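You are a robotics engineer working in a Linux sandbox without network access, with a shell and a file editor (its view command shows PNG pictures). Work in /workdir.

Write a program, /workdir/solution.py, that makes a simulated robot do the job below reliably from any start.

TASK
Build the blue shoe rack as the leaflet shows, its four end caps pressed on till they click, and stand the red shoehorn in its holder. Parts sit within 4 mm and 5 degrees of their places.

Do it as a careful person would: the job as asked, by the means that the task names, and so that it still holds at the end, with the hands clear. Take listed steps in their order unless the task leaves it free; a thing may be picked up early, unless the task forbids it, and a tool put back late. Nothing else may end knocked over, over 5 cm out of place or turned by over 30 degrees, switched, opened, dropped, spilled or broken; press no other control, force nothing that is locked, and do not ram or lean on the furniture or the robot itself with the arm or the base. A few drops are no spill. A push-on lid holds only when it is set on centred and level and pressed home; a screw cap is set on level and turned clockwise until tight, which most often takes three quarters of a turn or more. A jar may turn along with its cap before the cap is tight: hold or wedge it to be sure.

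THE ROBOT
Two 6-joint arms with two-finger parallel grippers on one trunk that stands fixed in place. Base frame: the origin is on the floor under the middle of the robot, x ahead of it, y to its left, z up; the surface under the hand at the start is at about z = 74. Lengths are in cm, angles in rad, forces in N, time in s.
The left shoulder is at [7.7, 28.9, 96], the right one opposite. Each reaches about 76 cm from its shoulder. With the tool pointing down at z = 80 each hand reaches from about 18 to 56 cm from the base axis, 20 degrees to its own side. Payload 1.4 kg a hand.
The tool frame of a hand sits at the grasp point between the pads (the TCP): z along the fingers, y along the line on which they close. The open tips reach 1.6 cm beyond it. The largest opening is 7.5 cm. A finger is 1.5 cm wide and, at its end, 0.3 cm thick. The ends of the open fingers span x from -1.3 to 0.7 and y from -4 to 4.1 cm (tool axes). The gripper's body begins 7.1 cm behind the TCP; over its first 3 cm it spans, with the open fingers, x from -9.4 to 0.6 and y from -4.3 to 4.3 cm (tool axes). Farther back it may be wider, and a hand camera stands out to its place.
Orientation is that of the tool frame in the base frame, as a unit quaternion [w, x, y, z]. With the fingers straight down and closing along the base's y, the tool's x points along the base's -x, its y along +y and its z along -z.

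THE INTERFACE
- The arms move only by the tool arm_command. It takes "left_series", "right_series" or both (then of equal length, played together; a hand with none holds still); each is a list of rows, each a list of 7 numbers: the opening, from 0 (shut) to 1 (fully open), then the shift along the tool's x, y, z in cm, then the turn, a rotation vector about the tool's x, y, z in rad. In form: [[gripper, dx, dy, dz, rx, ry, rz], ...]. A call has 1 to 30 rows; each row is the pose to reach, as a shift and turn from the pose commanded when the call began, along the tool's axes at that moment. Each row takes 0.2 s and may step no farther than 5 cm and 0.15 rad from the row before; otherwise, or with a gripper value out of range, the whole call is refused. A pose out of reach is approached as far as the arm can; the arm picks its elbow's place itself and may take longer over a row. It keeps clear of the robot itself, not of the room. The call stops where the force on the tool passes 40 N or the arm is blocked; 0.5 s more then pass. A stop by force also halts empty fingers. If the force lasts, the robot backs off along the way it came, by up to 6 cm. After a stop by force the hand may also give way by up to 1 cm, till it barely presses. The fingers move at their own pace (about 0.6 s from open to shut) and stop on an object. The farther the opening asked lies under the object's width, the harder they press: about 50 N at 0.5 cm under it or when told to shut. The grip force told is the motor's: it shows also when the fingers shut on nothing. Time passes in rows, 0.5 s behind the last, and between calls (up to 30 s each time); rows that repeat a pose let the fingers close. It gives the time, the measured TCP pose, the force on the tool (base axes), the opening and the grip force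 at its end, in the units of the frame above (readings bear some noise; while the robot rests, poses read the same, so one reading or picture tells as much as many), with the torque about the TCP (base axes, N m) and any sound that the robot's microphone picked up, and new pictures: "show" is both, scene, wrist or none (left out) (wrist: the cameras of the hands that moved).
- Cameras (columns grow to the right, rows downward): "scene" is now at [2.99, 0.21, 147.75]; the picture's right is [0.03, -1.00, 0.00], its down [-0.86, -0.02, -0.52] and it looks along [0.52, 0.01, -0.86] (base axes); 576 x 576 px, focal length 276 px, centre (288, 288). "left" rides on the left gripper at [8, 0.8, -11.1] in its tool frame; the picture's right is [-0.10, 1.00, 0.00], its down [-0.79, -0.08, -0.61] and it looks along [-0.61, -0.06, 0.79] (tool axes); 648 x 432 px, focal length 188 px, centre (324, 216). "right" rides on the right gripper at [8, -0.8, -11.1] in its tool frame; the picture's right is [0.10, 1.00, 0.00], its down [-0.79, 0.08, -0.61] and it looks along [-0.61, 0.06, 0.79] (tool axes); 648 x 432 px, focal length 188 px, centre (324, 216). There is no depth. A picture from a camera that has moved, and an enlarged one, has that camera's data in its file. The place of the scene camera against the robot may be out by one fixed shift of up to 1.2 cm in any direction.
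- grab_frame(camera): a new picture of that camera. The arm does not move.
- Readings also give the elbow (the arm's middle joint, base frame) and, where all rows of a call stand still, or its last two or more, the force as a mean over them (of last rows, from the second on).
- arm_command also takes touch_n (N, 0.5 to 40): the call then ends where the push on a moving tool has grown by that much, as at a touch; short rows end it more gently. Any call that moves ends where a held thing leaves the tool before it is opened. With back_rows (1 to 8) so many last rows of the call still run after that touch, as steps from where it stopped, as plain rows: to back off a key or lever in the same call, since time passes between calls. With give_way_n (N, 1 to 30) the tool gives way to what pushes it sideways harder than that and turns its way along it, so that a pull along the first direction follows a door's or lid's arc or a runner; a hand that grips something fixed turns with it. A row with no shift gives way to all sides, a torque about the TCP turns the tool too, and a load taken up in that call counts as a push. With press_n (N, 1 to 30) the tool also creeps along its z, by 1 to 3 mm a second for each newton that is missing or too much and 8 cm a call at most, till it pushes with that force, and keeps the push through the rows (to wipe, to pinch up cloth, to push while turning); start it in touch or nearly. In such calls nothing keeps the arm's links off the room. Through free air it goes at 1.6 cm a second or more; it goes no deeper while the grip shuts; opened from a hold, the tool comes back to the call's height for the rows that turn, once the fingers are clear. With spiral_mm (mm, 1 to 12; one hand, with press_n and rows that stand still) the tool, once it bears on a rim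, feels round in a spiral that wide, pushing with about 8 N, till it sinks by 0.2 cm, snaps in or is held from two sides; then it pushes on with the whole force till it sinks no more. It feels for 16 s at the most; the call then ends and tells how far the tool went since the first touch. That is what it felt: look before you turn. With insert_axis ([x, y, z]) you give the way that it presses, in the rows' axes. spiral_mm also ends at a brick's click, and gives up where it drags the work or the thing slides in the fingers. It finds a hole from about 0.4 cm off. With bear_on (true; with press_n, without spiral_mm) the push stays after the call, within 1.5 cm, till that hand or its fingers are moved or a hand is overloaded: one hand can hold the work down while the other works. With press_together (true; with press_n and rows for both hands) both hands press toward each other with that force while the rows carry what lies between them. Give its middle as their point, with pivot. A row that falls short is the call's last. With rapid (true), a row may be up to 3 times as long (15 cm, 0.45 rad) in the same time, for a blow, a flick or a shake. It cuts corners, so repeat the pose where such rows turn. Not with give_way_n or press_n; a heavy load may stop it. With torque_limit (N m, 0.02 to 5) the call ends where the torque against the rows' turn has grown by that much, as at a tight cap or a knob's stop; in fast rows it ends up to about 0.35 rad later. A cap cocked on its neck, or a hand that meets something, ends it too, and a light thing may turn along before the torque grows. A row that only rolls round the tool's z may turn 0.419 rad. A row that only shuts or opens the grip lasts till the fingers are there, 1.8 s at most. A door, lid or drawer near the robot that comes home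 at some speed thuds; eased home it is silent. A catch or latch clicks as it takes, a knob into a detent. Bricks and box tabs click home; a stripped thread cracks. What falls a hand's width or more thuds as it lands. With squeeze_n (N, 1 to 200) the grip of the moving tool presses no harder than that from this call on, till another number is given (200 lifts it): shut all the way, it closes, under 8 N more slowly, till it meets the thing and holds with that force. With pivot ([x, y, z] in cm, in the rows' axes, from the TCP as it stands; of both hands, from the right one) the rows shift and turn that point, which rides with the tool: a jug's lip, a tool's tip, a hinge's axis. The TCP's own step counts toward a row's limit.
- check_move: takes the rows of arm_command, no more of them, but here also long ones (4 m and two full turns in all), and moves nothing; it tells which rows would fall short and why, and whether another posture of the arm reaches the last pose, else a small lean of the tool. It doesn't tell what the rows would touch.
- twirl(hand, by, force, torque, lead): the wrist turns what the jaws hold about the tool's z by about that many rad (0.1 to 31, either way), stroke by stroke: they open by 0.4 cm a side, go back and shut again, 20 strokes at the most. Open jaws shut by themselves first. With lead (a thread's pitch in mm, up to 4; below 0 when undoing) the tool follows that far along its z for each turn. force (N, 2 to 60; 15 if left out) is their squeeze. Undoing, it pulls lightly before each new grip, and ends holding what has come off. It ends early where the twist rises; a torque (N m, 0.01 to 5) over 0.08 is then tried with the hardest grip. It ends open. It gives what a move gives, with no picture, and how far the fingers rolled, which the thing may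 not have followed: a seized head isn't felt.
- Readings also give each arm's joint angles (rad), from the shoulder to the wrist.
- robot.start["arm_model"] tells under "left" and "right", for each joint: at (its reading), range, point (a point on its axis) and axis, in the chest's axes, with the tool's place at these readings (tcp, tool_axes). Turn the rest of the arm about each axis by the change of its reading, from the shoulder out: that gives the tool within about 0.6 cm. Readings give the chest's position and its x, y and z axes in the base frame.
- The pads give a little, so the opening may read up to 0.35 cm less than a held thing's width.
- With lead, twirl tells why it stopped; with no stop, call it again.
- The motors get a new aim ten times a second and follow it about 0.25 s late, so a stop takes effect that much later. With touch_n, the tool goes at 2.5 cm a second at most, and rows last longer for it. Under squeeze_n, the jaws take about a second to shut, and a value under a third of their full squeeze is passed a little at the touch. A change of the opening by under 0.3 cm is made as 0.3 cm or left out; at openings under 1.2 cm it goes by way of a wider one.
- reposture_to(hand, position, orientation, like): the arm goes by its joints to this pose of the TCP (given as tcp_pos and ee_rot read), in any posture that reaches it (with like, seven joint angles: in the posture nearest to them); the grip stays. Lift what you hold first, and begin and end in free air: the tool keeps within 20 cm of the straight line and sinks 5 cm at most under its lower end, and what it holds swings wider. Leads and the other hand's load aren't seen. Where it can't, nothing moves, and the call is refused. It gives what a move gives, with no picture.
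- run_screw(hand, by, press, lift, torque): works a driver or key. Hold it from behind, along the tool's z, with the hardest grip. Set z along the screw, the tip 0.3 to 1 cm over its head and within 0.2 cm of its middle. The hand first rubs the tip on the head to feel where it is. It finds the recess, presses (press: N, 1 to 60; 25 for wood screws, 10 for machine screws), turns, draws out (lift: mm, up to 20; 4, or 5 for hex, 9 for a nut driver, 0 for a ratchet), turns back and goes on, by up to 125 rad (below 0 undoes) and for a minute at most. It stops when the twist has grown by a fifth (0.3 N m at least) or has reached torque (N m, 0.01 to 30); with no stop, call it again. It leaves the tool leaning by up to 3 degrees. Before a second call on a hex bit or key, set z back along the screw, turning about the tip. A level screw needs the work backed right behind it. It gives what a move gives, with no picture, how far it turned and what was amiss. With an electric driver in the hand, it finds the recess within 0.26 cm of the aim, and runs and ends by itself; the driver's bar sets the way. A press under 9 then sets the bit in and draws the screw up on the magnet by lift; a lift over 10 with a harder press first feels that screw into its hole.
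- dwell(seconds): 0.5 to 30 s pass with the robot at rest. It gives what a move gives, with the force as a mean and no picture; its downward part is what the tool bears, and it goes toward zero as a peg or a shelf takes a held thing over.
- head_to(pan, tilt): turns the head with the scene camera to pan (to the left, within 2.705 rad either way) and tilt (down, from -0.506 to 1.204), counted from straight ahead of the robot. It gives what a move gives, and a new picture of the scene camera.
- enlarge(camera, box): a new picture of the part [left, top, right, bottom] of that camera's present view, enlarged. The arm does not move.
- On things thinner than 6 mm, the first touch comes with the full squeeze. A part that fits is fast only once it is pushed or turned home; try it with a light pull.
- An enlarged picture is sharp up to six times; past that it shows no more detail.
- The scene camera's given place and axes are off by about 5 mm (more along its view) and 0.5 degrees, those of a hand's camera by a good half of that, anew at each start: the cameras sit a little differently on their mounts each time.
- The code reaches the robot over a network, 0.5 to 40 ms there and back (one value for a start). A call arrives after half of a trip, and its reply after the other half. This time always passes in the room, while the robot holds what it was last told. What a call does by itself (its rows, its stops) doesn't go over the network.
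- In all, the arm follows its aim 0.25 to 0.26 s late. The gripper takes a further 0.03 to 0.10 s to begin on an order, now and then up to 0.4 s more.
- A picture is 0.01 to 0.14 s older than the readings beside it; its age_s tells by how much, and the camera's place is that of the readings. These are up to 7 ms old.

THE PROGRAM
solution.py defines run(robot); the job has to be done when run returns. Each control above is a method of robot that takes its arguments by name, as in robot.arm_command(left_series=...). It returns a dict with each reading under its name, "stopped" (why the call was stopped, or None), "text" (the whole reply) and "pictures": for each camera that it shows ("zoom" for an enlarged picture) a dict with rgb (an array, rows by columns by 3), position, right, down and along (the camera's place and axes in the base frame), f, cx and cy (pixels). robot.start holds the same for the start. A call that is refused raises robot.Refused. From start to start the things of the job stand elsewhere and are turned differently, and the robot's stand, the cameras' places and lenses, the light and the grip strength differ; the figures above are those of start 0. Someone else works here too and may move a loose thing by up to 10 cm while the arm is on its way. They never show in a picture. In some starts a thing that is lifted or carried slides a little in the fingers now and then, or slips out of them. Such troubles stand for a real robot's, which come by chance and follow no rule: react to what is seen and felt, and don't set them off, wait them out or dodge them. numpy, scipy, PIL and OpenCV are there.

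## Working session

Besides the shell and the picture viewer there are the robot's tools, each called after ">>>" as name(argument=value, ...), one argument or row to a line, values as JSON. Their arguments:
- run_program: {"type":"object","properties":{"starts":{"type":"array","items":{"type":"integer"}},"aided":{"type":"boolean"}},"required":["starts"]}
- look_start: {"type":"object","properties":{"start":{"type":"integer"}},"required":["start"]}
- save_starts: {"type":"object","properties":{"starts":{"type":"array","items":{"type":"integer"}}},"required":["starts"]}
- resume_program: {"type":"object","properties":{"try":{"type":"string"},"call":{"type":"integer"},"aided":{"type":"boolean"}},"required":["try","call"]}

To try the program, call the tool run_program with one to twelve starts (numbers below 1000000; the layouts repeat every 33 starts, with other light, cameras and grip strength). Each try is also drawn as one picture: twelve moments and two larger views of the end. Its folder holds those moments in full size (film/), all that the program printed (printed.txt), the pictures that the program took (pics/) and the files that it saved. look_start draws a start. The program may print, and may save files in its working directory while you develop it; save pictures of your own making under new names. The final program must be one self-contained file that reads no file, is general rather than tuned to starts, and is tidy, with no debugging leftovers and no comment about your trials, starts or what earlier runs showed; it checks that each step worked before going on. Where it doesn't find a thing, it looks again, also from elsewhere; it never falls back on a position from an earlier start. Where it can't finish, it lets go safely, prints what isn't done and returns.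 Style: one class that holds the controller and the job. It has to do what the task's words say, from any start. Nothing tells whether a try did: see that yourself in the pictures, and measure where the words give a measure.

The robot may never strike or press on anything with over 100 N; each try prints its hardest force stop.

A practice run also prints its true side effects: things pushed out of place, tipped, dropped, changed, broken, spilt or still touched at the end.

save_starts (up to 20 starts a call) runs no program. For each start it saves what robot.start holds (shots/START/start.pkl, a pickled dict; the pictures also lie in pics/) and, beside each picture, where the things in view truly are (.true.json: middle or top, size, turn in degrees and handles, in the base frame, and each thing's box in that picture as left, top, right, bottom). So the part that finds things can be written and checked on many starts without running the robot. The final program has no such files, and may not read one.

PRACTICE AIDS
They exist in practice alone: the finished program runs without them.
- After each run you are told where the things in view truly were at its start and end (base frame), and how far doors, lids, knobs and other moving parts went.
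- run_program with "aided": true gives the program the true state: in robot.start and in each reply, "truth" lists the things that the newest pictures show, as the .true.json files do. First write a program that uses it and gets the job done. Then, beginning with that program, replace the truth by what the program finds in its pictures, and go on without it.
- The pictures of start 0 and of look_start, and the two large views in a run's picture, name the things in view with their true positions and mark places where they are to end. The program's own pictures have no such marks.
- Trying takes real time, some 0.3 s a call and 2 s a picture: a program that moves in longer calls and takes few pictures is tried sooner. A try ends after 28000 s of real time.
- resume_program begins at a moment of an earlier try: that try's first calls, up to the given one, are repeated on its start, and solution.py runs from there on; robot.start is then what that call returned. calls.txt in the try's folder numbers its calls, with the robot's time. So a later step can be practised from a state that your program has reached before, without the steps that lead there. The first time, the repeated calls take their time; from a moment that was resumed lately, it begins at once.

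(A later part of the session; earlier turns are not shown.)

View /workdir/pics/t.png

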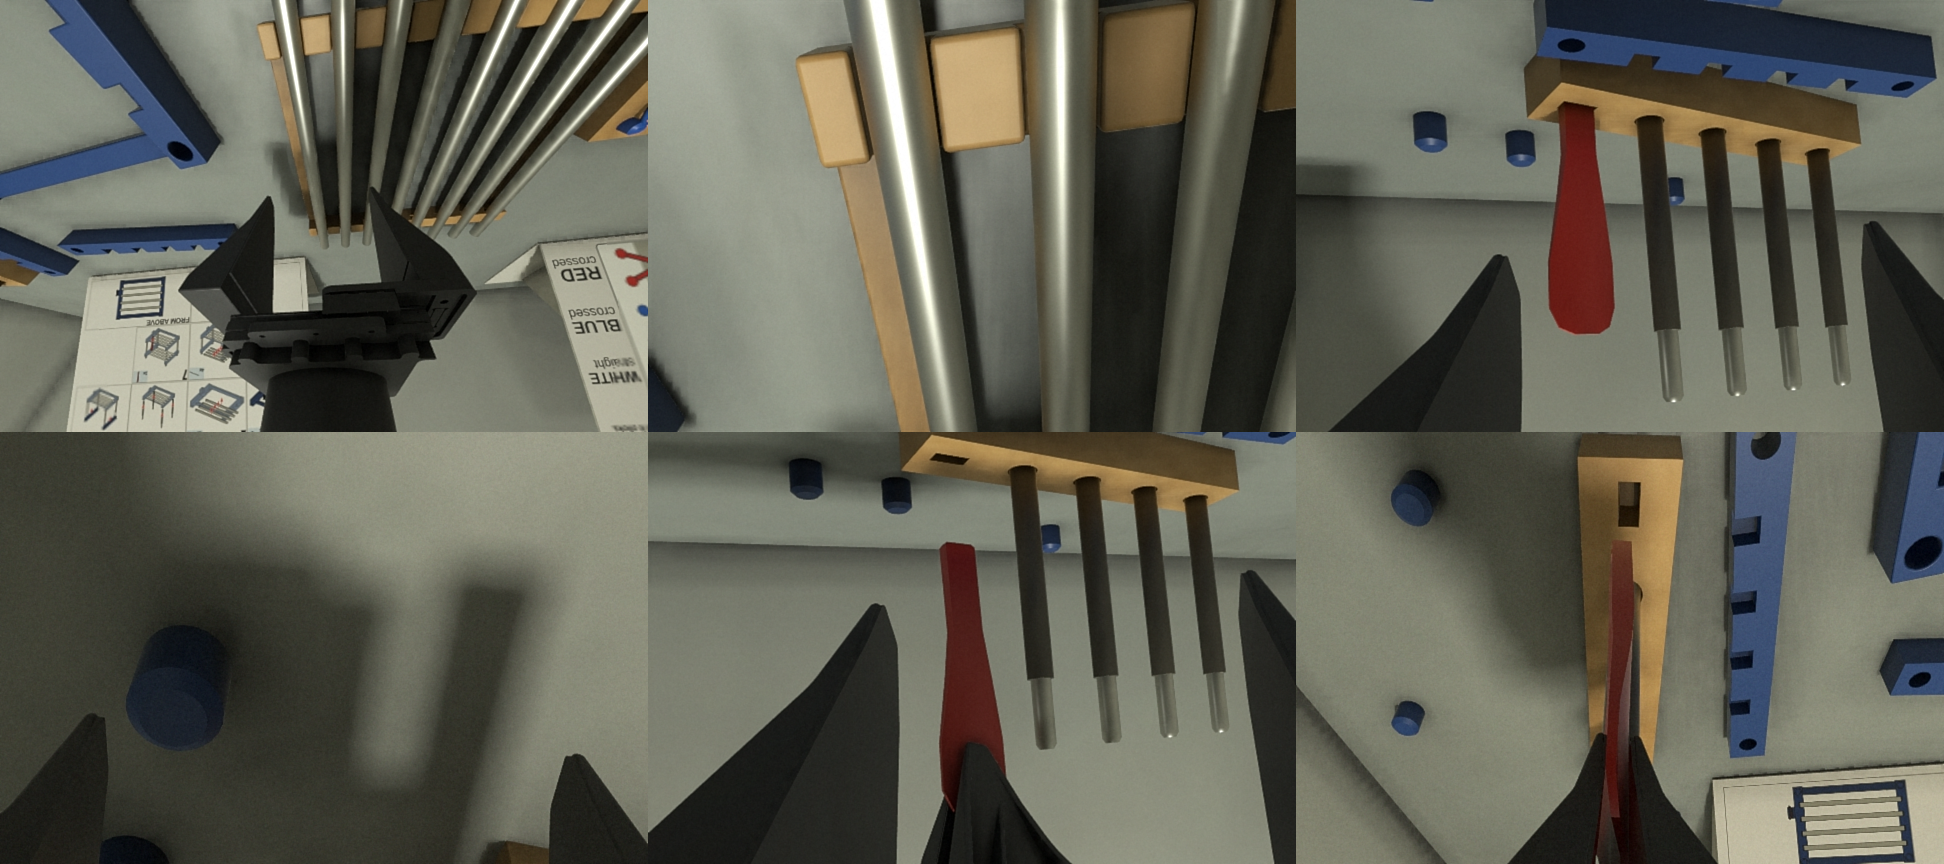

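```bash
cd /workdir && ls -la . src dev runs && cat src/a_geom.py src/b_shapes.py
```

```text
.:
total 64
drwxr-xr-x  8 agent agent  4096 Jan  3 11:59 .
drwxr-xr-x 22 root  root   4096 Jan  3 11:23 ..
drwxr-xr-x  2 agent agent  4096 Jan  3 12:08 dev
drwxr-xr-x  2 agent agent  4096 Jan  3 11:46 pics
drwxr-xr-x 10 agent agent  4096 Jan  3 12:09 runs
drwxr-xr-x 22 agent agent  4096 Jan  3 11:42 shots
-rw-r--r--  1 agent agent 25944 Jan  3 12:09 solution.py
drwxr-xr-x  2 agent agent  4096 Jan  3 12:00 src
drwxr-xr-x  3 agent agent  4096 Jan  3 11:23 start0

dev:
total 104
drwxr-xr-x 2 agent agent  4096 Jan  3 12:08 .
drwxr-xr-x 8 agent agent  4096 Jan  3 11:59 ..
-rw-r--r-- 1 agent agent  2201 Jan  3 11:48 base.py
-rw-r--r-- 1 agent agent 39969 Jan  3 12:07 cal.pkl
-rw-r--r-- 1 agent agent  4553 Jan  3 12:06 dims.py
-rw-r--r-- 1 agent agent  2272 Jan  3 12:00 exp.py
-rw-r--r-- 1 agent agent  1450 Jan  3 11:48 kin_fit.py
-rw-r--r-- 1 agent agent   712 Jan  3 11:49 mont.py
-rw-r--r-- 1 agent agent  1041 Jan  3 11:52 rect.py
-rw-r--r-- 1 agent agent  1169 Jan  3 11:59 t1.py
-rw-r--r-- 1 agent agent  1144 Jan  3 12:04 t2.py
-rw-r--r-- 1 agent agent   845 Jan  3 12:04 t3.py
-rw-r--r-- 1 agent agent  2056 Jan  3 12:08 t4.py
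-rw-r--r-- 1 agent agent  1175 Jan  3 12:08 t5.py
-rw-r--r-- 1 agent agent  1508 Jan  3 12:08 t6.py
-rw-r--r-- 1 agent agent   940 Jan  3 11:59 vis.py

runs:
total 40
drwxr-xr-x 10 agent agent 4096 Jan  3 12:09 .
drwxr-xr-x  8 agent agent 4096 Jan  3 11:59 ..
drwxr-xr-x  3 agent agent 4096 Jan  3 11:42 002_start1
drwxr-xr-x  4 agent agent 4096 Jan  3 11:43 003_start1
drwxr-xr-x  4 agent agent 4096 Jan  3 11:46 004_start3
drwxr-xr-x  4 agent agent 4096 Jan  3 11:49 005_start3
drwxr-xr-x  4 agent agent 4096 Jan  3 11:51 006_start3
drwxr-xr-x  4 agent agent 4096 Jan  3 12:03 007_start1
drwxr-xr-x  4 agent agent 4096 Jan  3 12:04 007_start3
drwxr-xr-x  4 agent agent 4096 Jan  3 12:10 008_start3

src:
total 40
drwxr-xr-x 2 agent agent  4096 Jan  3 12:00 .
drwxr-xr-x 8 agent agent  4096 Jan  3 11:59 ..
-rw-r--r-- 1 agent agent  1781 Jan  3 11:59 a_geom.py
-rw-r--r-- 1 agent agent  5327 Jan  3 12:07 b_shapes.py
-rw-r--r-- 1 agent agent 12440 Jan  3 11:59 c_fit.py
-rw-r--r-- 1 agent agent  3192 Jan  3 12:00 d_kin.py
"""Builds the blue shoe rack of the leaflet and stands the shoehorn in its holder.

Every part is found by fitting its outline to the camera pictures, and is steered to its seat by
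what the holding hand's camera sees. Lengths are in cm, angles in rad, poses are 4 x 4 matrices.
"""
import itertools

import cv2
import numpy as np
from scipy import ndimage
from scipy.spatial import ConvexHull
from scipy.spatial.transform import Rotation

TABLE = 74.0
UP = np.array([0.0, 0.0, 1.0])


# ---------------------------------------------------------------- poses

def turn(vector):
    return Rotation.from_rotvec(vector).as_matrix()


def pose(place=(0, 0, 0), axes=None):
    T = np.eye(4)
    T[:3, 3] = place
    if axes is not None:
        T[:3, :3] = axes
    return T


def flat(x, y, z, yaw=0.0):
    return pose((x, y, z), turn([0, 0, yaw]))


def inv(T):
    return pose(-T[:3, :3].T @ T[:3, 3], T[:3, :3].T)


def apply(T, points):
    return np.asarray(points, float) @ T[:3, :3].T + T[:3, 3]


def step(twist):
    return pose(twist[:3], turn(twist[3:]))


def gap(A, B):
    """The shift and turn from pose A to pose B, in A's axes."""
    D = inv(A) @ B
    return np.r_[D[:3, 3], Rotation.from_matrix(D[:3, :3]).as_rotvec()]


def shifted(T, by):
    return pose(T[:3, 3] + by, T[:3, :3])


def yaw_of(T):
    return np.arctan2(T[1, 0], T[0, 0])


def wrap(angle):
    return (angle + np.pi) % (2 * np.pi) - np.pi


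def unit(v):
    v = np.asarray(v, float)
    return v / np.maximum(np.linalg.norm(v, axis=-1, keepdims=True), 1e-9)


def tool(place, yaw=0.0, tilt=0.0):
    """A tool pose with the fingers down, leaning by tilt toward the heading yaw, closing across it."""
    return pose(place, turn([0, 0, yaw]) @ turn([0, -tilt, 0]) @ np.diag([-1.0, 1.0, -1.0]))


# ---------------------------------------------------------------- shapes

def corners(low, high):
    return np.array(list(itertools.product(*zip(low, high))), float)


def prism(z0, z1, radius, sides=12):
    a = np.arange(sides) * 2 * np.pi / sides
    return np.array([[radius * np.cos(t), radius * np.sin(t), z] for z in (z0, z1) for t in a])


def faces(points):
    """The planes that bound the convex hull of the points."""
    return np.unique(np.round(ConvexHull(points).equations, 5), axis=0)


class Shape:
    """A rigid thing: boxes, rods along its z axis, rings and lines, and the colour that marks it."""

    def __init__(self, colour, boxes=(), rods=(), rings=(), lines=(), solids=(), spacing=0.3):
        self.colour, self.spacing = colour, spacing
        self.boxes, self.rods = np.array(boxes, float).reshape(-1, 2, 3), list(rods)
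        self.solids = [corners(*box) for box in self.boxes] + [np.array(s, float) for s in solids]
        self.solids += [prism(z0, z1, 0.97 * radius) for z0, z1, radius in rods]
        self.planes = [faces(solid) for solid in self.solids]
        found = [self.box_edges(box) for box in self.boxes]
        found += [self.line(*ends) for ends in lines] + [self.ring(*ring) for ring in rings]
        self.edges = np.vstack(found + [np.zeros((0, 6))])
        self.edges = self.edges[np.unique(np.round(self.edges[:, :3], 2), axis=0, return_index=True)[1]]

    def line(self, a, b):
        a, b = np.array(a, float), np.array(b, float)
        n = max(1, int(np.linalg.norm(b - a) / self.spacing))
        points = a + np.outer((np.arange(n) + 0.5) / n, b - a)
        return np.hstack([points, np.tile(unit(b - a), (n, 1))])

    def ring(self, x, y, z, radius):
        a = np.linspace(0, 2 * np.pi, max(12, int(10 * radius / self.spacing)), endpoint=False)
        return np.stack([x + radius * np.cos(a), y + radius * np.sin(a), z + 0 * a, -np.sin(a), np.cos(a), 0 * a], 1)

    def box_edges(self, box):
        """Those stretches of a box's edges that are edges of the whole shape."""
        found = []
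        for a, b in itertools.combinations(corners(*box), 2):
            if np.count_nonzero(a != b) == 1:
                edge, (u, v) = self.line(a, b), np.eye(3)[a == b] * 0.02
                probes = edge[:, None, None, :3] + np.array([u + v, u - v, v - u, -u - v])[:, None]
                inside = ((probes > self.boxes[:, 0]) & (probes < self.boxes[:, 1])).all(3).any(2)
                found.append(edge[inside.sum(1) % 2 == 1])
        return np.vstack(found)

    def outline(self, eye):
        """Points and directions of all edges, with the rods' flanks as seen from the eye."""
        found, reach, heading = [self.edges], np.hypot(*eye[:2]), np.arctan2(eye[1], eye[0])
        for z0, z1, radius in self.rods:
            for side in (-1, 1) if reach > 1.3 * radius else ():
                a = heading + side * np.arccos(radius / reach)
                x, y = radius * np.cos(a), radius * np.sin(a)
                found.append(self.line((x, y, z0), (x, y, z1)))
        return np.vstack(found)


def notched_bar(x, inward, size):
    """The boxes of a bar along y at x whose four notches open upward and toward inward."""
    half, length, height = size
    back, front = sorted((x, x - half * inward)), sorted((x, x + half * inward))
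    ends = [-length] + [y + side * 0.7 for y in NOTCHES for side in (-1, 1)] + [length]
    floor = height - NOTCH_DEPTH
    boxes = [[(back[0], -length, 0), (back[1], length, height)], [(front[0], -length, 0), (front[1], length, floor)]]
    return boxes + [[(front[0], a, floor), (front[1], b, height)] for a, b in zip(ends[::2], ends[1::2])]


def rectangle(x0, x1, y0, y1, z):
    loop = [(x0, y0, z), (x1, y0, z), (x1, y1, z), (x0, y1, z)]
    return list(zip(loop, loop[1:] + loop[:1]))


NOTCHES = (-6.0, -2.0, 2.0, 6.0)
SPAN, PITCH = 13.5, 9.8
FOOT_TOP, FRAME_TOP, NOTCH_DEPTH = 3.44, 2.59, 1.28
POST_LENGTH, SHOULDER, RAIL_LENGTH, RAIL_RADIUS = 19.1, 15.0, 26.7, 0.65
SLOT = (15.75, -4.0)

FOOT = Shape("blue",
             boxes=notched_bar(SPAN, -1, (1.28, 11.16, FOOT_TOP)) + notched_bar(-SPAN, 1, (1.28, 11.16, FOOT_TOP))
             + [[(1.28 - SPAN, y - 1.06, 0), (SPAN - 1.28, y + 1.06, 1.0)] for y in (-PITCH, PITCH)]
             + [[(SPAN + 1.28, -5.57, 0), (16.66, -2.43, FOOT_TOP - 0.03)]],
             rings=[(x, y, FOOT_TOP, 0.83) for x in (-SPAN, SPAN) for y in (-PITCH, PITCH)],
             lines=rectangle(SLOT[0] - 0.46, SLOT[0] + 0.46, SLOT[1] - 0.96, SLOT[1] + 0.96, FOOT_TOP))
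FRAME = Shape("blue", boxes=notched_bar(0, -1, (1.295, 11.2, FRAME_TOP)),
              rings=[(0, y, FRAME_TOP, 0.645) for y in (-PITCH, PITCH)])

HAND = Shape("grey", solids=[corners((-9.4, -4.4, -8.4), (0.8, 4.4, -6.0)), prism(-18, -8, 3.0) - [4.4, 0, 0],
                             corners((-2, -1.7, -12.1), (7, 1.7, -10.9))])
CAMERA_CASE = Shape("grey", solids=[corners((6.8, -2.1, -12.9), (9.8, 2.1, -9.9))])
FINGERS = [Shape("grey", solids=[[(x, side * y, z) for z, back, thick in slices for x in (0.75, back) for y in (-0.03, thick)]
                                 for slices in (((1.75, -0.7, 0.25), (0.6, -1.6, 0.5), (-0.6, -2.8, 0.85)),
                                                ((-0.6, -2.8, 0.85), (-5, -9.3, 2.9), (-6.3, -9.3, 2.9)))])
           for side in (-1, 1)]
```

```bash
cd /workdir && cat src/c_fit.py src/d_kin.py dev/vis.py dev/exp.py dev/mont.py
```

```text
# ---------------------------------------------------------------- fitting shapes to pictures

class Body:
    """A pose relative to a parent (or to the room), with the shape that rides on it."""

    def __init__(self, T, shape=None, parent=None):
        self.T, self.shape, self.parent = T, shape, parent

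    def world(self):
        return self.parent.world() @ self.T if self.parent else self.T

    def hangs_on(self, other):
        return self is other or (self.parent is not None and self.parent.hangs_on(other))

    def attach(self, parent):
        self.T = inv(parent.world()) @ self.world() if parent else self.world()
        self.parent = parent


class View:
    """A picture and the body of the camera that took it."""

    def __init__(self, picture, camera):
        self.camera, self.f = camera, float(picture["f"])
        self.centre = np.array([picture["cx"], picture["cy"]], float) - 0.5
        self.rgb = cv2.GaussianBlur(np.asarray(picture["rgb"], np.float32), (0, 0), 0.7)
        self.size = np.array(self.rgb.shape[1::-1])
        self.balanced = self.rgb / self.grey_cast()
        self.maps = {}

    def grey_cast(self):
        pixels = self.rgb[::4, ::4].reshape(-1, 3) + 1
        tint = pixels / pixels.mean(1, keepdims=True)
        grey = (np.ptp(tint, axis=1) < 0.45) & (tint[:, 2] < 1.1) & (pixels.mean(1) > 0.5 * pixels.mean())
        return np.median(tint[grey], axis=0).astype(np.float32) if grey.sum() > 50 else np.ones(3, np.float32)

    def colour(self, name):
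        """How much each pixel has of a colour: about 0 for none and 1 for the full colour."""
        if name not in self.maps:
            r, g, b = np.moveaxis(self.balanced, 2, 0)
            total = r + g + b + 25
            if name == "blue":
                self.maps[name] = (b - r) / total / 0.3
            elif name == "red":
                self.maps[name] = (r - 2 * g + b) / total / 0.4
            elif name == "wood":
                self.maps[name] = (np.minimum(r - b, 2.5 * (g - b))) / total / 0.2
            else:
                self.maps[name] = np.log(total) / 0.7
        return self.maps[name]

    def project(self, points):
        local = apply(inv(self.camera.world()), points)
        depth = np.maximum(local[..., 2], 0.5)
        return self.centre + self.f * local[..., :2] / depth[..., None], local[..., 2]

    def rays(self, pixels):
        local = np.concatenate([(np.asarray(pixels, float) - self.centre) / self.f, np.ones(np.shape(pixels)[:-1] + (1,))], -1)
        return unit(local @ self.camera.world()[:3, :3].T)

    def on_level(self, pixels, z):
        eye, rays = self.camera.world()[:3, 3], self.rays(pixels)
        return eye + rays * ((z - eye[2]) / np.minimum(rays[..., 2:], -1e-3))

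    def shows(self, pixels, border=3):
        return ((pixels > border) & (pixels < self.size - 1 - border)).all(-1)

    @staticmethod
    def sample(image, pixels):
        grid = np.ascontiguousarray(pixels, np.float32).reshape(len(pixels), -1, 2)
        found = cv2.remap(image, grid, None, cv2.INTER_LINEAR, borderMode=cv2.BORDER_REPLICATE)
        return found.reshape(pixels.shape[:-1] + image.shape[2:])

    def edge_maps(self, name, blur):
        """The strength of a colour's edges for six directions, widened by blur pixels."""
        if (name, blur) not in self.maps:
            image = cv2.GaussianBlur(self.colour(name), (0, 0), max(0.6, 0.3 * blur))
            scale = max(1.0, 0.4 * blur) / 8
            gx, gy = cv2.Sobel(image, cv2.CV_32F, 1, 0, scale=scale), cv2.Sobel(image, cv2.CV_32F, 0, 1, scale=scale)
            size = np.hypot(gx, gy) + 1e-6
            strength = np.tanh(size / 0.1)
            self.maps[name, blur] = np.stack([
                cv2.GaussianBlur(strength * (((gx * np.cos(a) + gy * np.sin(a)) / size) ** 4 - 0.2), (0, 0), blur)
                for a in np.arange(6, dtype=np.float32) * np.float32(np.pi / 6)])
        return self.maps[name, blur]


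def hidden(eye, points, bodies):
    """Which points have a solid of the bodies between them and the eye."""
    covered = np.zeros(len(points), bool)
    near = points + 0.12 * unit(eye - points)
    for body in bodies:
        back = inv(body.world())
        start, way = apply(back, eye), (near - eye) @ back[:3, :3].T
        for planes in body.shape.planes:
            height, slope = planes[:, :3] @ start + planes[:, 3] + 0.002, way @ planes[:, :3].T
            at = -height / np.where(np.abs(slope) < 1e-9, 1e-9, slope)
            enter = np.where(slope < 0, at, 0).max(1)
            covered |= np.maximum(enter, 0) < np.where(slope >= 0, at, 1).min(1).clip(max=1)
    return covered


class Fit:
    """Moves the free bodies until the shapes' edges lie on the edges in the pictures.

    free maps each body that may move to how far it may be from its present pose: three shifts and
    three turns in its own axes.
    """
    rng = np.random.default_rng(0)

    def __init__(self, views, targets, free, others=()):
        self.views, self.targets, self.free = views, targets, list(free)
        self.solids = list({id(b): b for b in list(targets) + list(others)}.values())
        self.prior = [body.T.copy() for body in self.free]
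        self.spread = np.maximum(np.concatenate([np.array(free[body], float) for body in self.free]), 1e-5)
        self.matched, self.seen, self.covariance = {}, {}, np.diag(self.spread ** 2)

    def offset(self):
        return np.concatenate([gap(T, body.T) for T, body in zip(self.prior, self.free)])

    def move(self, by):
        for k, body in enumerate(self.free):
            body.T = body.T @ step(by[6 * k:6 * k + 6])

    def undo(self):
        for T, body in zip(self.prior, self.free):
            body.T = T.copy()

    def visible_edges(self):
        for view in self.views:
            eye = view.camera.world()[:3, 3]
            for body in self.targets:
                T = body.world()
                edges = body.shape.outline(apply(inv(T), eye))
                pixels, depth = view.project(apply(T, edges[:, :3]))
                edges = edges[view.shows(pixels) & (depth > 2)]
                points = apply(T, edges[:, :3])
                across = np.linalg.norm(np.cross(unit(points - eye), edges[:, 3:] @ T[:3, :3].T), axis=1)
                edges = edges[~hidden(eye, points, self.solids) & (across > 0.2)]
                if len(edges):
                    yield view, body, edges

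    def linearise(self, view, body, edges):
        """Pixels, image normals and depths of edge points, and how the pixels move with the free poses."""
        T, C = body.world(), view.camera.world()
        points = apply(T, edges[:, :3])
        pixels, depth = view.project(points)
        slope = (view.f * C[:3, :2].T - (pixels - view.centre)[:, :, None] * C[:3, 2]) / depth[:, None, None]
        along = unit(np.einsum("nij,nj->ni", slope, edges[:, 3:] @ T[:3, :3].T))
        motion = np.zeros((len(points), 2, len(self.spread)))
        for k, node in enumerate(self.free):
            sign = body.hangs_on(node) - view.camera.hangs_on(node)
            if sign:
                N = node.world()
                lever = np.cross((points - N[:3, 3])[:, None], slope)
                motion[:, :, 6 * k:6 * k + 6] = sign * np.concatenate([slope @ N[:3, :3], lever @ N[:3, :3]], 2)
        return pixels, along[:, ::-1] * [-1, 1], depth, motion

    def search(self):
        """A coarse random search over the free poses, on ever sharper edge maps."""
        mean, covariance = -self.offset(), np.diag(self.spread ** 2)
        for _ in range(6):
            sets = []
            for view, body, edges in self.visible_edges():
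                edges = edges[self.rng.permutation(len(edges))[:200]]
                sets.append((view, body, *self.linearise(view, body, edges)))
            if not sets:
                return
            trials = self.rng.multivariate_normal(mean, covariance, 1500, method="eigh").astype(np.float32)
            trials[0] = 0
            score, widest = -0.3 * (((trials + self.offset()) / self.spread) ** 2).sum(1), 0
            for view, body, pixels, normals, _, motion in sets:
                width = np.sqrt(np.einsum("nik,kl,nil->n", motion, covariance, motion).mean())
                widest = max(widest, width)
                blur = 1.5 if width < 7 else 3 if width < 16 else 6
                maps = view.edge_maps(body.shape.colour, blur)
                at = np.rint(pixels + (trials @ motion.reshape(-1, len(mean)).T.astype(np.float32)).reshape(len(trials), -1, 2))
                at = np.clip(at, 0, view.size - 1).astype(int)
                way = np.rint(np.arctan2(normals[:, 1], normals[:, 0]) / (np.pi / 6)).astype(int) % 6
                score += maps[way, at[..., 1], at[..., 0]].sum(1) * max(1, blur / 2)
            best = trials[np.argsort(-score)[:40]]
            centre = best[:8].mean(0)
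            self.move(centre)
            mean, covariance = 0 * mean, 1.5 * (best - centre).T @ (best - centre) / len(best) + 0.02 * covariance
            if widest < 2.5:
                break

    @staticmethod
    def nearby_edges(view, pixels, normals, reach):
        """For each point, the offsets along its normal and the strengths of the three best edges."""
        offsets = np.arange(-reach - 1, reach + 1.01, 0.5)
        grid = pixels[:, None] + offsets[None, :, None] * normals[:, None]
        along = normals[:, None, ::-1] * [-1, 1]
        profile = sum(view.sample(view.rgb, grid + s * along) for s in (-1, 0, 1)) / 3
        change = np.linalg.norm(profile[:, 2:] - profile[:, :-2], axis=2)
        level = np.linalg.norm(profile[:, 1:-1], axis=2) + 40
        left, mid, right = change[:, :-2], change[:, 1:-1], change[:, 2:]
        strength = np.where((mid > left) & (mid >= right) & view.shows(grid[:, 2:-2], 1), mid / level[:, 1:-1], 0)
        where = offsets[2:-2] + 0.25 * (left - right) / np.minimum(left - 2 * mid + right, -1e-6)
        best = np.argsort(-strength, axis=1)[:, :3]
        return np.take_along_axis(where, best, 1), np.take_along_axis(strength, best, 1)

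    def refine(self, reaches=(5, 3, 2.5)):
        for reach in reaches:
            sets = []
            for view, body, edges in self.visible_edges():
                pixels, normals, depth, motion = self.linearise(view, body, edges)
                scale = view.f / depth
                wide = reach * max(1.0, np.median(scale) / 20)
                where, strength = self.nearby_edges(view, pixels, normals, np.ceil(wide))
                noise = np.hypot(0.4, 0.025 * scale)
                sets.append((np.einsum("ni,nik->nk", normals, motion), where, strength, noise, wide + 0 * noise,
                             np.full(len(edges), self.targets.index(body))))
            if not sets:
                self.matched = self.seen = {body: 0 for body in self.targets}
                return self
            J, where, strength, noise, wide, owner = (np.concatenate(column) for column in zip(*sets))
            trust = np.clip((strength - 0.015) / 0.05, 0, 1) * np.sqrt(strength / (strength[:, :1] + 1e-9))
            start, by = self.offset(), np.zeros(len(self.spread))
            for share in (0.5, 0.35, 0.25, 0.15, 0, 0):
                miss = where - (J @ by)[:, None]
                weights = trust / (1 + (miss / np.maximum(1.5 * noise, share * wide)[:, None]) ** 2) ** 2
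                pick = weights.argmax(1)[:, None]
                weight = 0.25 * np.take_along_axis(weights, pick, 1)[:, 0] / noise ** 2
                wanted = np.take_along_axis(where, pick, 1)[:, 0]
                information = J.T @ (J * weight[:, None]) + np.diag(self.spread ** -2.0)
                by = np.linalg.solve(information, J.T @ (weight * wanted) - start / self.spread ** 2)
            self.move(by)
            self.covariance = np.linalg.inv(information)
            good = ((np.abs(where - (J @ by)[:, None]) < 2.2 * noise[:, None]) & (strength > 0.025)).any(1)
            self.seen = {body: int((owner == k).sum()) for k, body in enumerate(self.targets)}
            self.matched = {body: int(good[owner == k].sum()) for k, body in enumerate(self.targets)}
        return self

    def solve(self):
        self.search()
        return self.refine()

    def share(self, body):
        """The share of a body's visible edge points that lie on an edge in the pictures."""
        return self.matched[body] / max(self.seen[body], 8)


# ---------------------------------------------------------------- the arms

def spin(axis, angle):
    """Turns about a coordinate axis, for an array of angles."""
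    angle = np.asarray(angle, float)
    R = np.zeros(angle.shape + (3, 3))
    i, j = (axis + 1) % 3, (axis + 2) % 3
    R[..., axis, axis] = 1
    R[..., i, i] = R[..., j, j] = np.cos(angle)
    R[..., j, i], R[..., i, j] = np.sin(angle), -np.sin(angle)
    return R


class Kinematics:
    """One arm's six joints: base turn, shoulder, elbow, wrist pitch, wrist swing and roll."""
    UPPER, FORE, WRIST, TIP = 26.4, np.array([-6.0, 0, 24.5]), 7.2, np.array([4.4, 0, 16.8])

    def __init__(self, side, model):
        self.sign = 1 if side == "right" else -1
        self.base = np.array([6.0, -30.0 * self.sign, 96.0])
        self.low, self.high = np.delete(np.array(model["range"]), 2, 0).T

    def links(self, q):
        """Tool poses, and the points and axes of the joints, for joint angles of shape (..., 6)."""
        q, s = np.asarray(q, float), self.sign
        A = spin(2, s * q[..., 0])
        shoulder = self.base + 2 * A[..., 0]
        elbow = shoulder + self.UPPER * (A @ spin(1, q[..., 1]))[..., 2]
        wrist = elbow + A @ spin(1, q[..., 1] + q[..., 2]) @ self.FORE
        W = A @ spin(1, q[..., 1:4].sum(-1))
        swing = wrist + self.WRIST * W[..., 2]
        R = W @ spin(0, s * (q[..., 4] - np.pi / 2)) @ spin(2, s * q[..., 5])
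        T = np.zeros(q.shape[:-1] + (4, 4))
        T[..., :3, :3], T[..., :3, 3], T[..., 3, 3] = R, swing + R @ self.TIP, 1
        points = np.stack([self.base + 0 * shoulder, shoulder, elbow, wrist, swing, swing], -2)
        axes = np.stack([s * A[..., 2], A[..., 1], A[..., 1], A[..., 1], s * W[..., 0], s * R[..., 2]], -2)
        return T, points, axes

    def forward(self, q):
        return self.links(q)[0]

    def inverse(self, T):
        """Joint angles for tool poses of shape (..., 4, 4), and how far they keep from their limits."""
        R, s = T[..., :3, :3], self.sign
        swing = T[..., :3, 3] - R @ self.TIP - self.base
        heading = np.arctan2(swing[..., 1], swing[..., 0])
        local = spin(2, -heading) @ R
        lean = -np.arcsin(np.clip(local[..., 1, 2], -1, 1))
        pitch = np.arctan2(local[..., 0, 2], local[..., 2, 2]) % (2 * np.pi)
        rest = spin(0, -lean) @ spin(1, -pitch) @ local
        out = np.hypot(swing[..., 0], swing[..., 1]) - 2 - self.WRIST * np.sin(pitch)
        up = swing[..., 2] - self.WRIST * np.cos(pitch)
        fore = np.linalg.norm(self.FORE)
        cosine = (out ** 2 + up ** 2 - self.UPPER ** 2 - fore ** 2) / (2 * self.UPPER * fore)
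        bend = np.arccos(np.clip(cosine, -1, 1))
        shoulder = np.arctan2(out, up) - np.arctan2(fore * np.sin(bend), self.UPPER + fore * np.cos(bend))
        elbow = bend - np.arctan2(self.FORE[0], self.FORE[2])
        q = np.stack([s * heading, shoulder, elbow, pitch - shoulder - elbow, np.pi / 2 + s * lean,
                      s * np.arctan2(rest[..., 1, 0], rest[..., 0, 0])], -1)
        room = np.minimum(q - self.low, self.high - q).min(-1)
        return q, np.minimum(room, np.where(cosine < 1, bend - 0.25, 0.75 - cosine))

import sys,pickle,glob,time; sys.path.insert(0,'/workdir/dev')
from mont import mont
exec(''.join(open(f).read() for f in sorted(glob.glob('/workdir/src/[a-e]_*.py'))))
np.set_printoptions(precision=3, suppress=True, linewidth=170)
def camT(p): return pose(p['position'],Rotation.from_matrix(np.stack([p['right'],p['down'],p['along']],1)).as_matrix())
def handT(r,h):
    q=r[h+'_ee_rot']; return pose(r[h+'_tcp_pos'],Rotation.from_quat([*q[1:],q[0]]).as_matrix())
def draw(view,targets,others=(),k=1,gain=1.4):
    im=np.clip(view.rgb*gain,0,255).astype(np.uint8); im=cv2.resize(im,None,fx=k,fy=k,interpolation=cv2.INTER_CUBIC)
    F=Fit([view],targets,{targets[0]:[1]*6},others)
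    for v,b,e in F.visible_edges():
        px=view.project(apply(b.world(),e[:,:3]))[0]
        for u in (px+.5)*k-.5: cv2.circle(im,(int(u[0]*16),int(u[1]*16)),12,(255,255,0),-1,cv2.LINE_AA,4)
    return im
def deg(g): return np.r_[g[:3],np.degrees(g[3:])]

import pickle, time
np.set_printoptions(precision=3, suppress=True, linewidth=160)
LOG=[]
def handT(r,h):
    q=r[h+'_ee_rot']; return pose(r[h+'_tcp_pos'],Rotation.from_quat([*q[1:],q[0]]).as_matrix())
class Bot:
    def __init__(s,robot):
        s.robot=robot; s.r=robot.start; s.g={h:1. for h in ('left','right')}
        s.cmd={h:handT(s.r,h) for h in s.g}; s.kin={h:Kinematics(h,s.r['arm_model'][h]) for h in s.g}
    def rows(s,h,Ts,hold=2,**kw):
        rows=[[s.g[h],*map(float,gap(s.cmd[h],T))] for T in Ts]; rows+=rows[-1:]*hold
        s.r=s.robot.arm_command(**{h+'_series':rows},**kw); s.cmd[h]=Ts[-1]
        if s.r['stopped']: print('STOP',s.r['stopped']); s.cmd[h]=handT(s.r,h)
    def joint(s,h,T,**kw):
        K=s.kin[h]; q0=K.inverse(s.cmd[h])[0]; q1,m=K.inverse(T); assert m>0,(q1,m)
        for n in range(1,200):
            Ts=K.forward(np.linspace(q0,q1,n+1)); g=np.array([gap(a,b) for a,b in zip(Ts,Ts[1:])])
            if np.linalg.norm(g[:,:3],axis=1).max()<4 and np.linalg.norm(g[:,3:],axis=1).max()<.12: break
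        Ts=list(Ts[1:])
        while Ts: s.rows(h,Ts[:18],hold=2 if len(Ts)<=18 else 0,**kw); Ts=Ts[18:]
    def line(s,h,T,v=1,**kw):
        g=gap(s.cmd[h],T); n=int(max(1,np.ceil(np.linalg.norm(g[:3])/v),np.ceil(np.linalg.norm(g[3:])/.1)))
        s.rows(h,[s.cmd[h]@step(g*k/n) for k in range(1,n+1)],**kw)
    def grip(s,h,g,**kw): s.g[h]=g; s.rows(h,[s.cmd[h]],hold=5,**kw)
    def rep(s,h,tag=''):
        T=handT(s.r,h); print(tag,'t',s.r['t'],'p',T[:3,3],'err',T[:3,3]-s.cmd[h][:3,3],'F',s.r[h+'_contact_force'],'w',s.r[h+'_gripper_width'],s.r['stopped'])
    def snap(s,cam,box=None,tag=''):
        r=s.robot.enlarge(camera=cam,box=box) if box else s.robot.grab_frame(camera=cam)
        p=r['pictures']['zoom' if box else cam]
        LOG.append(dict(tag=tag,cam=cam,pic=p,read={k:v for k,v in s.r.items() if k!='pictures'},truth=r.get('truth'),zoom=bool(box)))
        return p
    def zoom(s,cam,c,P,half,tag=''):
        d=np.asarray(P,float)-c['position']; z=d@c['along']; u,v=c['cx']+c['f']*(d@c['right'])/z,c['cy']+c['f']*(d@c['down'])/z
        k=1 if cam=='scene' else 1.5
        return s.snap(cam,[int(u-half*k),int(v-half),int(u+half*k),int(v+half)],tag)
def save(): pickle.dump(LOG,open('log.pkl','wb'))
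import sys,pickle,cv2,numpy as np
def mont(ims,cols=2,out='pics/t.png',size=None):
    H=max(i.shape[0] for i in ims); W=max(i.shape[1] for i in ims)
    ims=[np.pad(i,((0,H-i.shape[0]),(0,W-i.shape[1]),(0,0))) for i in ims]
    while len(ims)%cols: ims.append(np.zeros_like(ims[0]))
    m=np.vstack([np.hstack(ims[i:i+cols]) for i in range(0,len(ims),cols)])
    if size: m=cv2.resize(m,None,fx=size,fy=size,interpolation=cv2.INTER_AREA)
    cv2.imwrite('/workdir/'+out,m[...,::-1])
if __name__=='__main__':
    L=pickle.load(open(sys.argv[1],'rb'))
    if len(sys.argv)==2: print([(i,l['tag'],l['cam']) for i,l in enumerate(L)])
    else: mont([L[int(i)]['pic']['rgb'] for i in sys.argv[3:]],int(sys.argv[2]))
```

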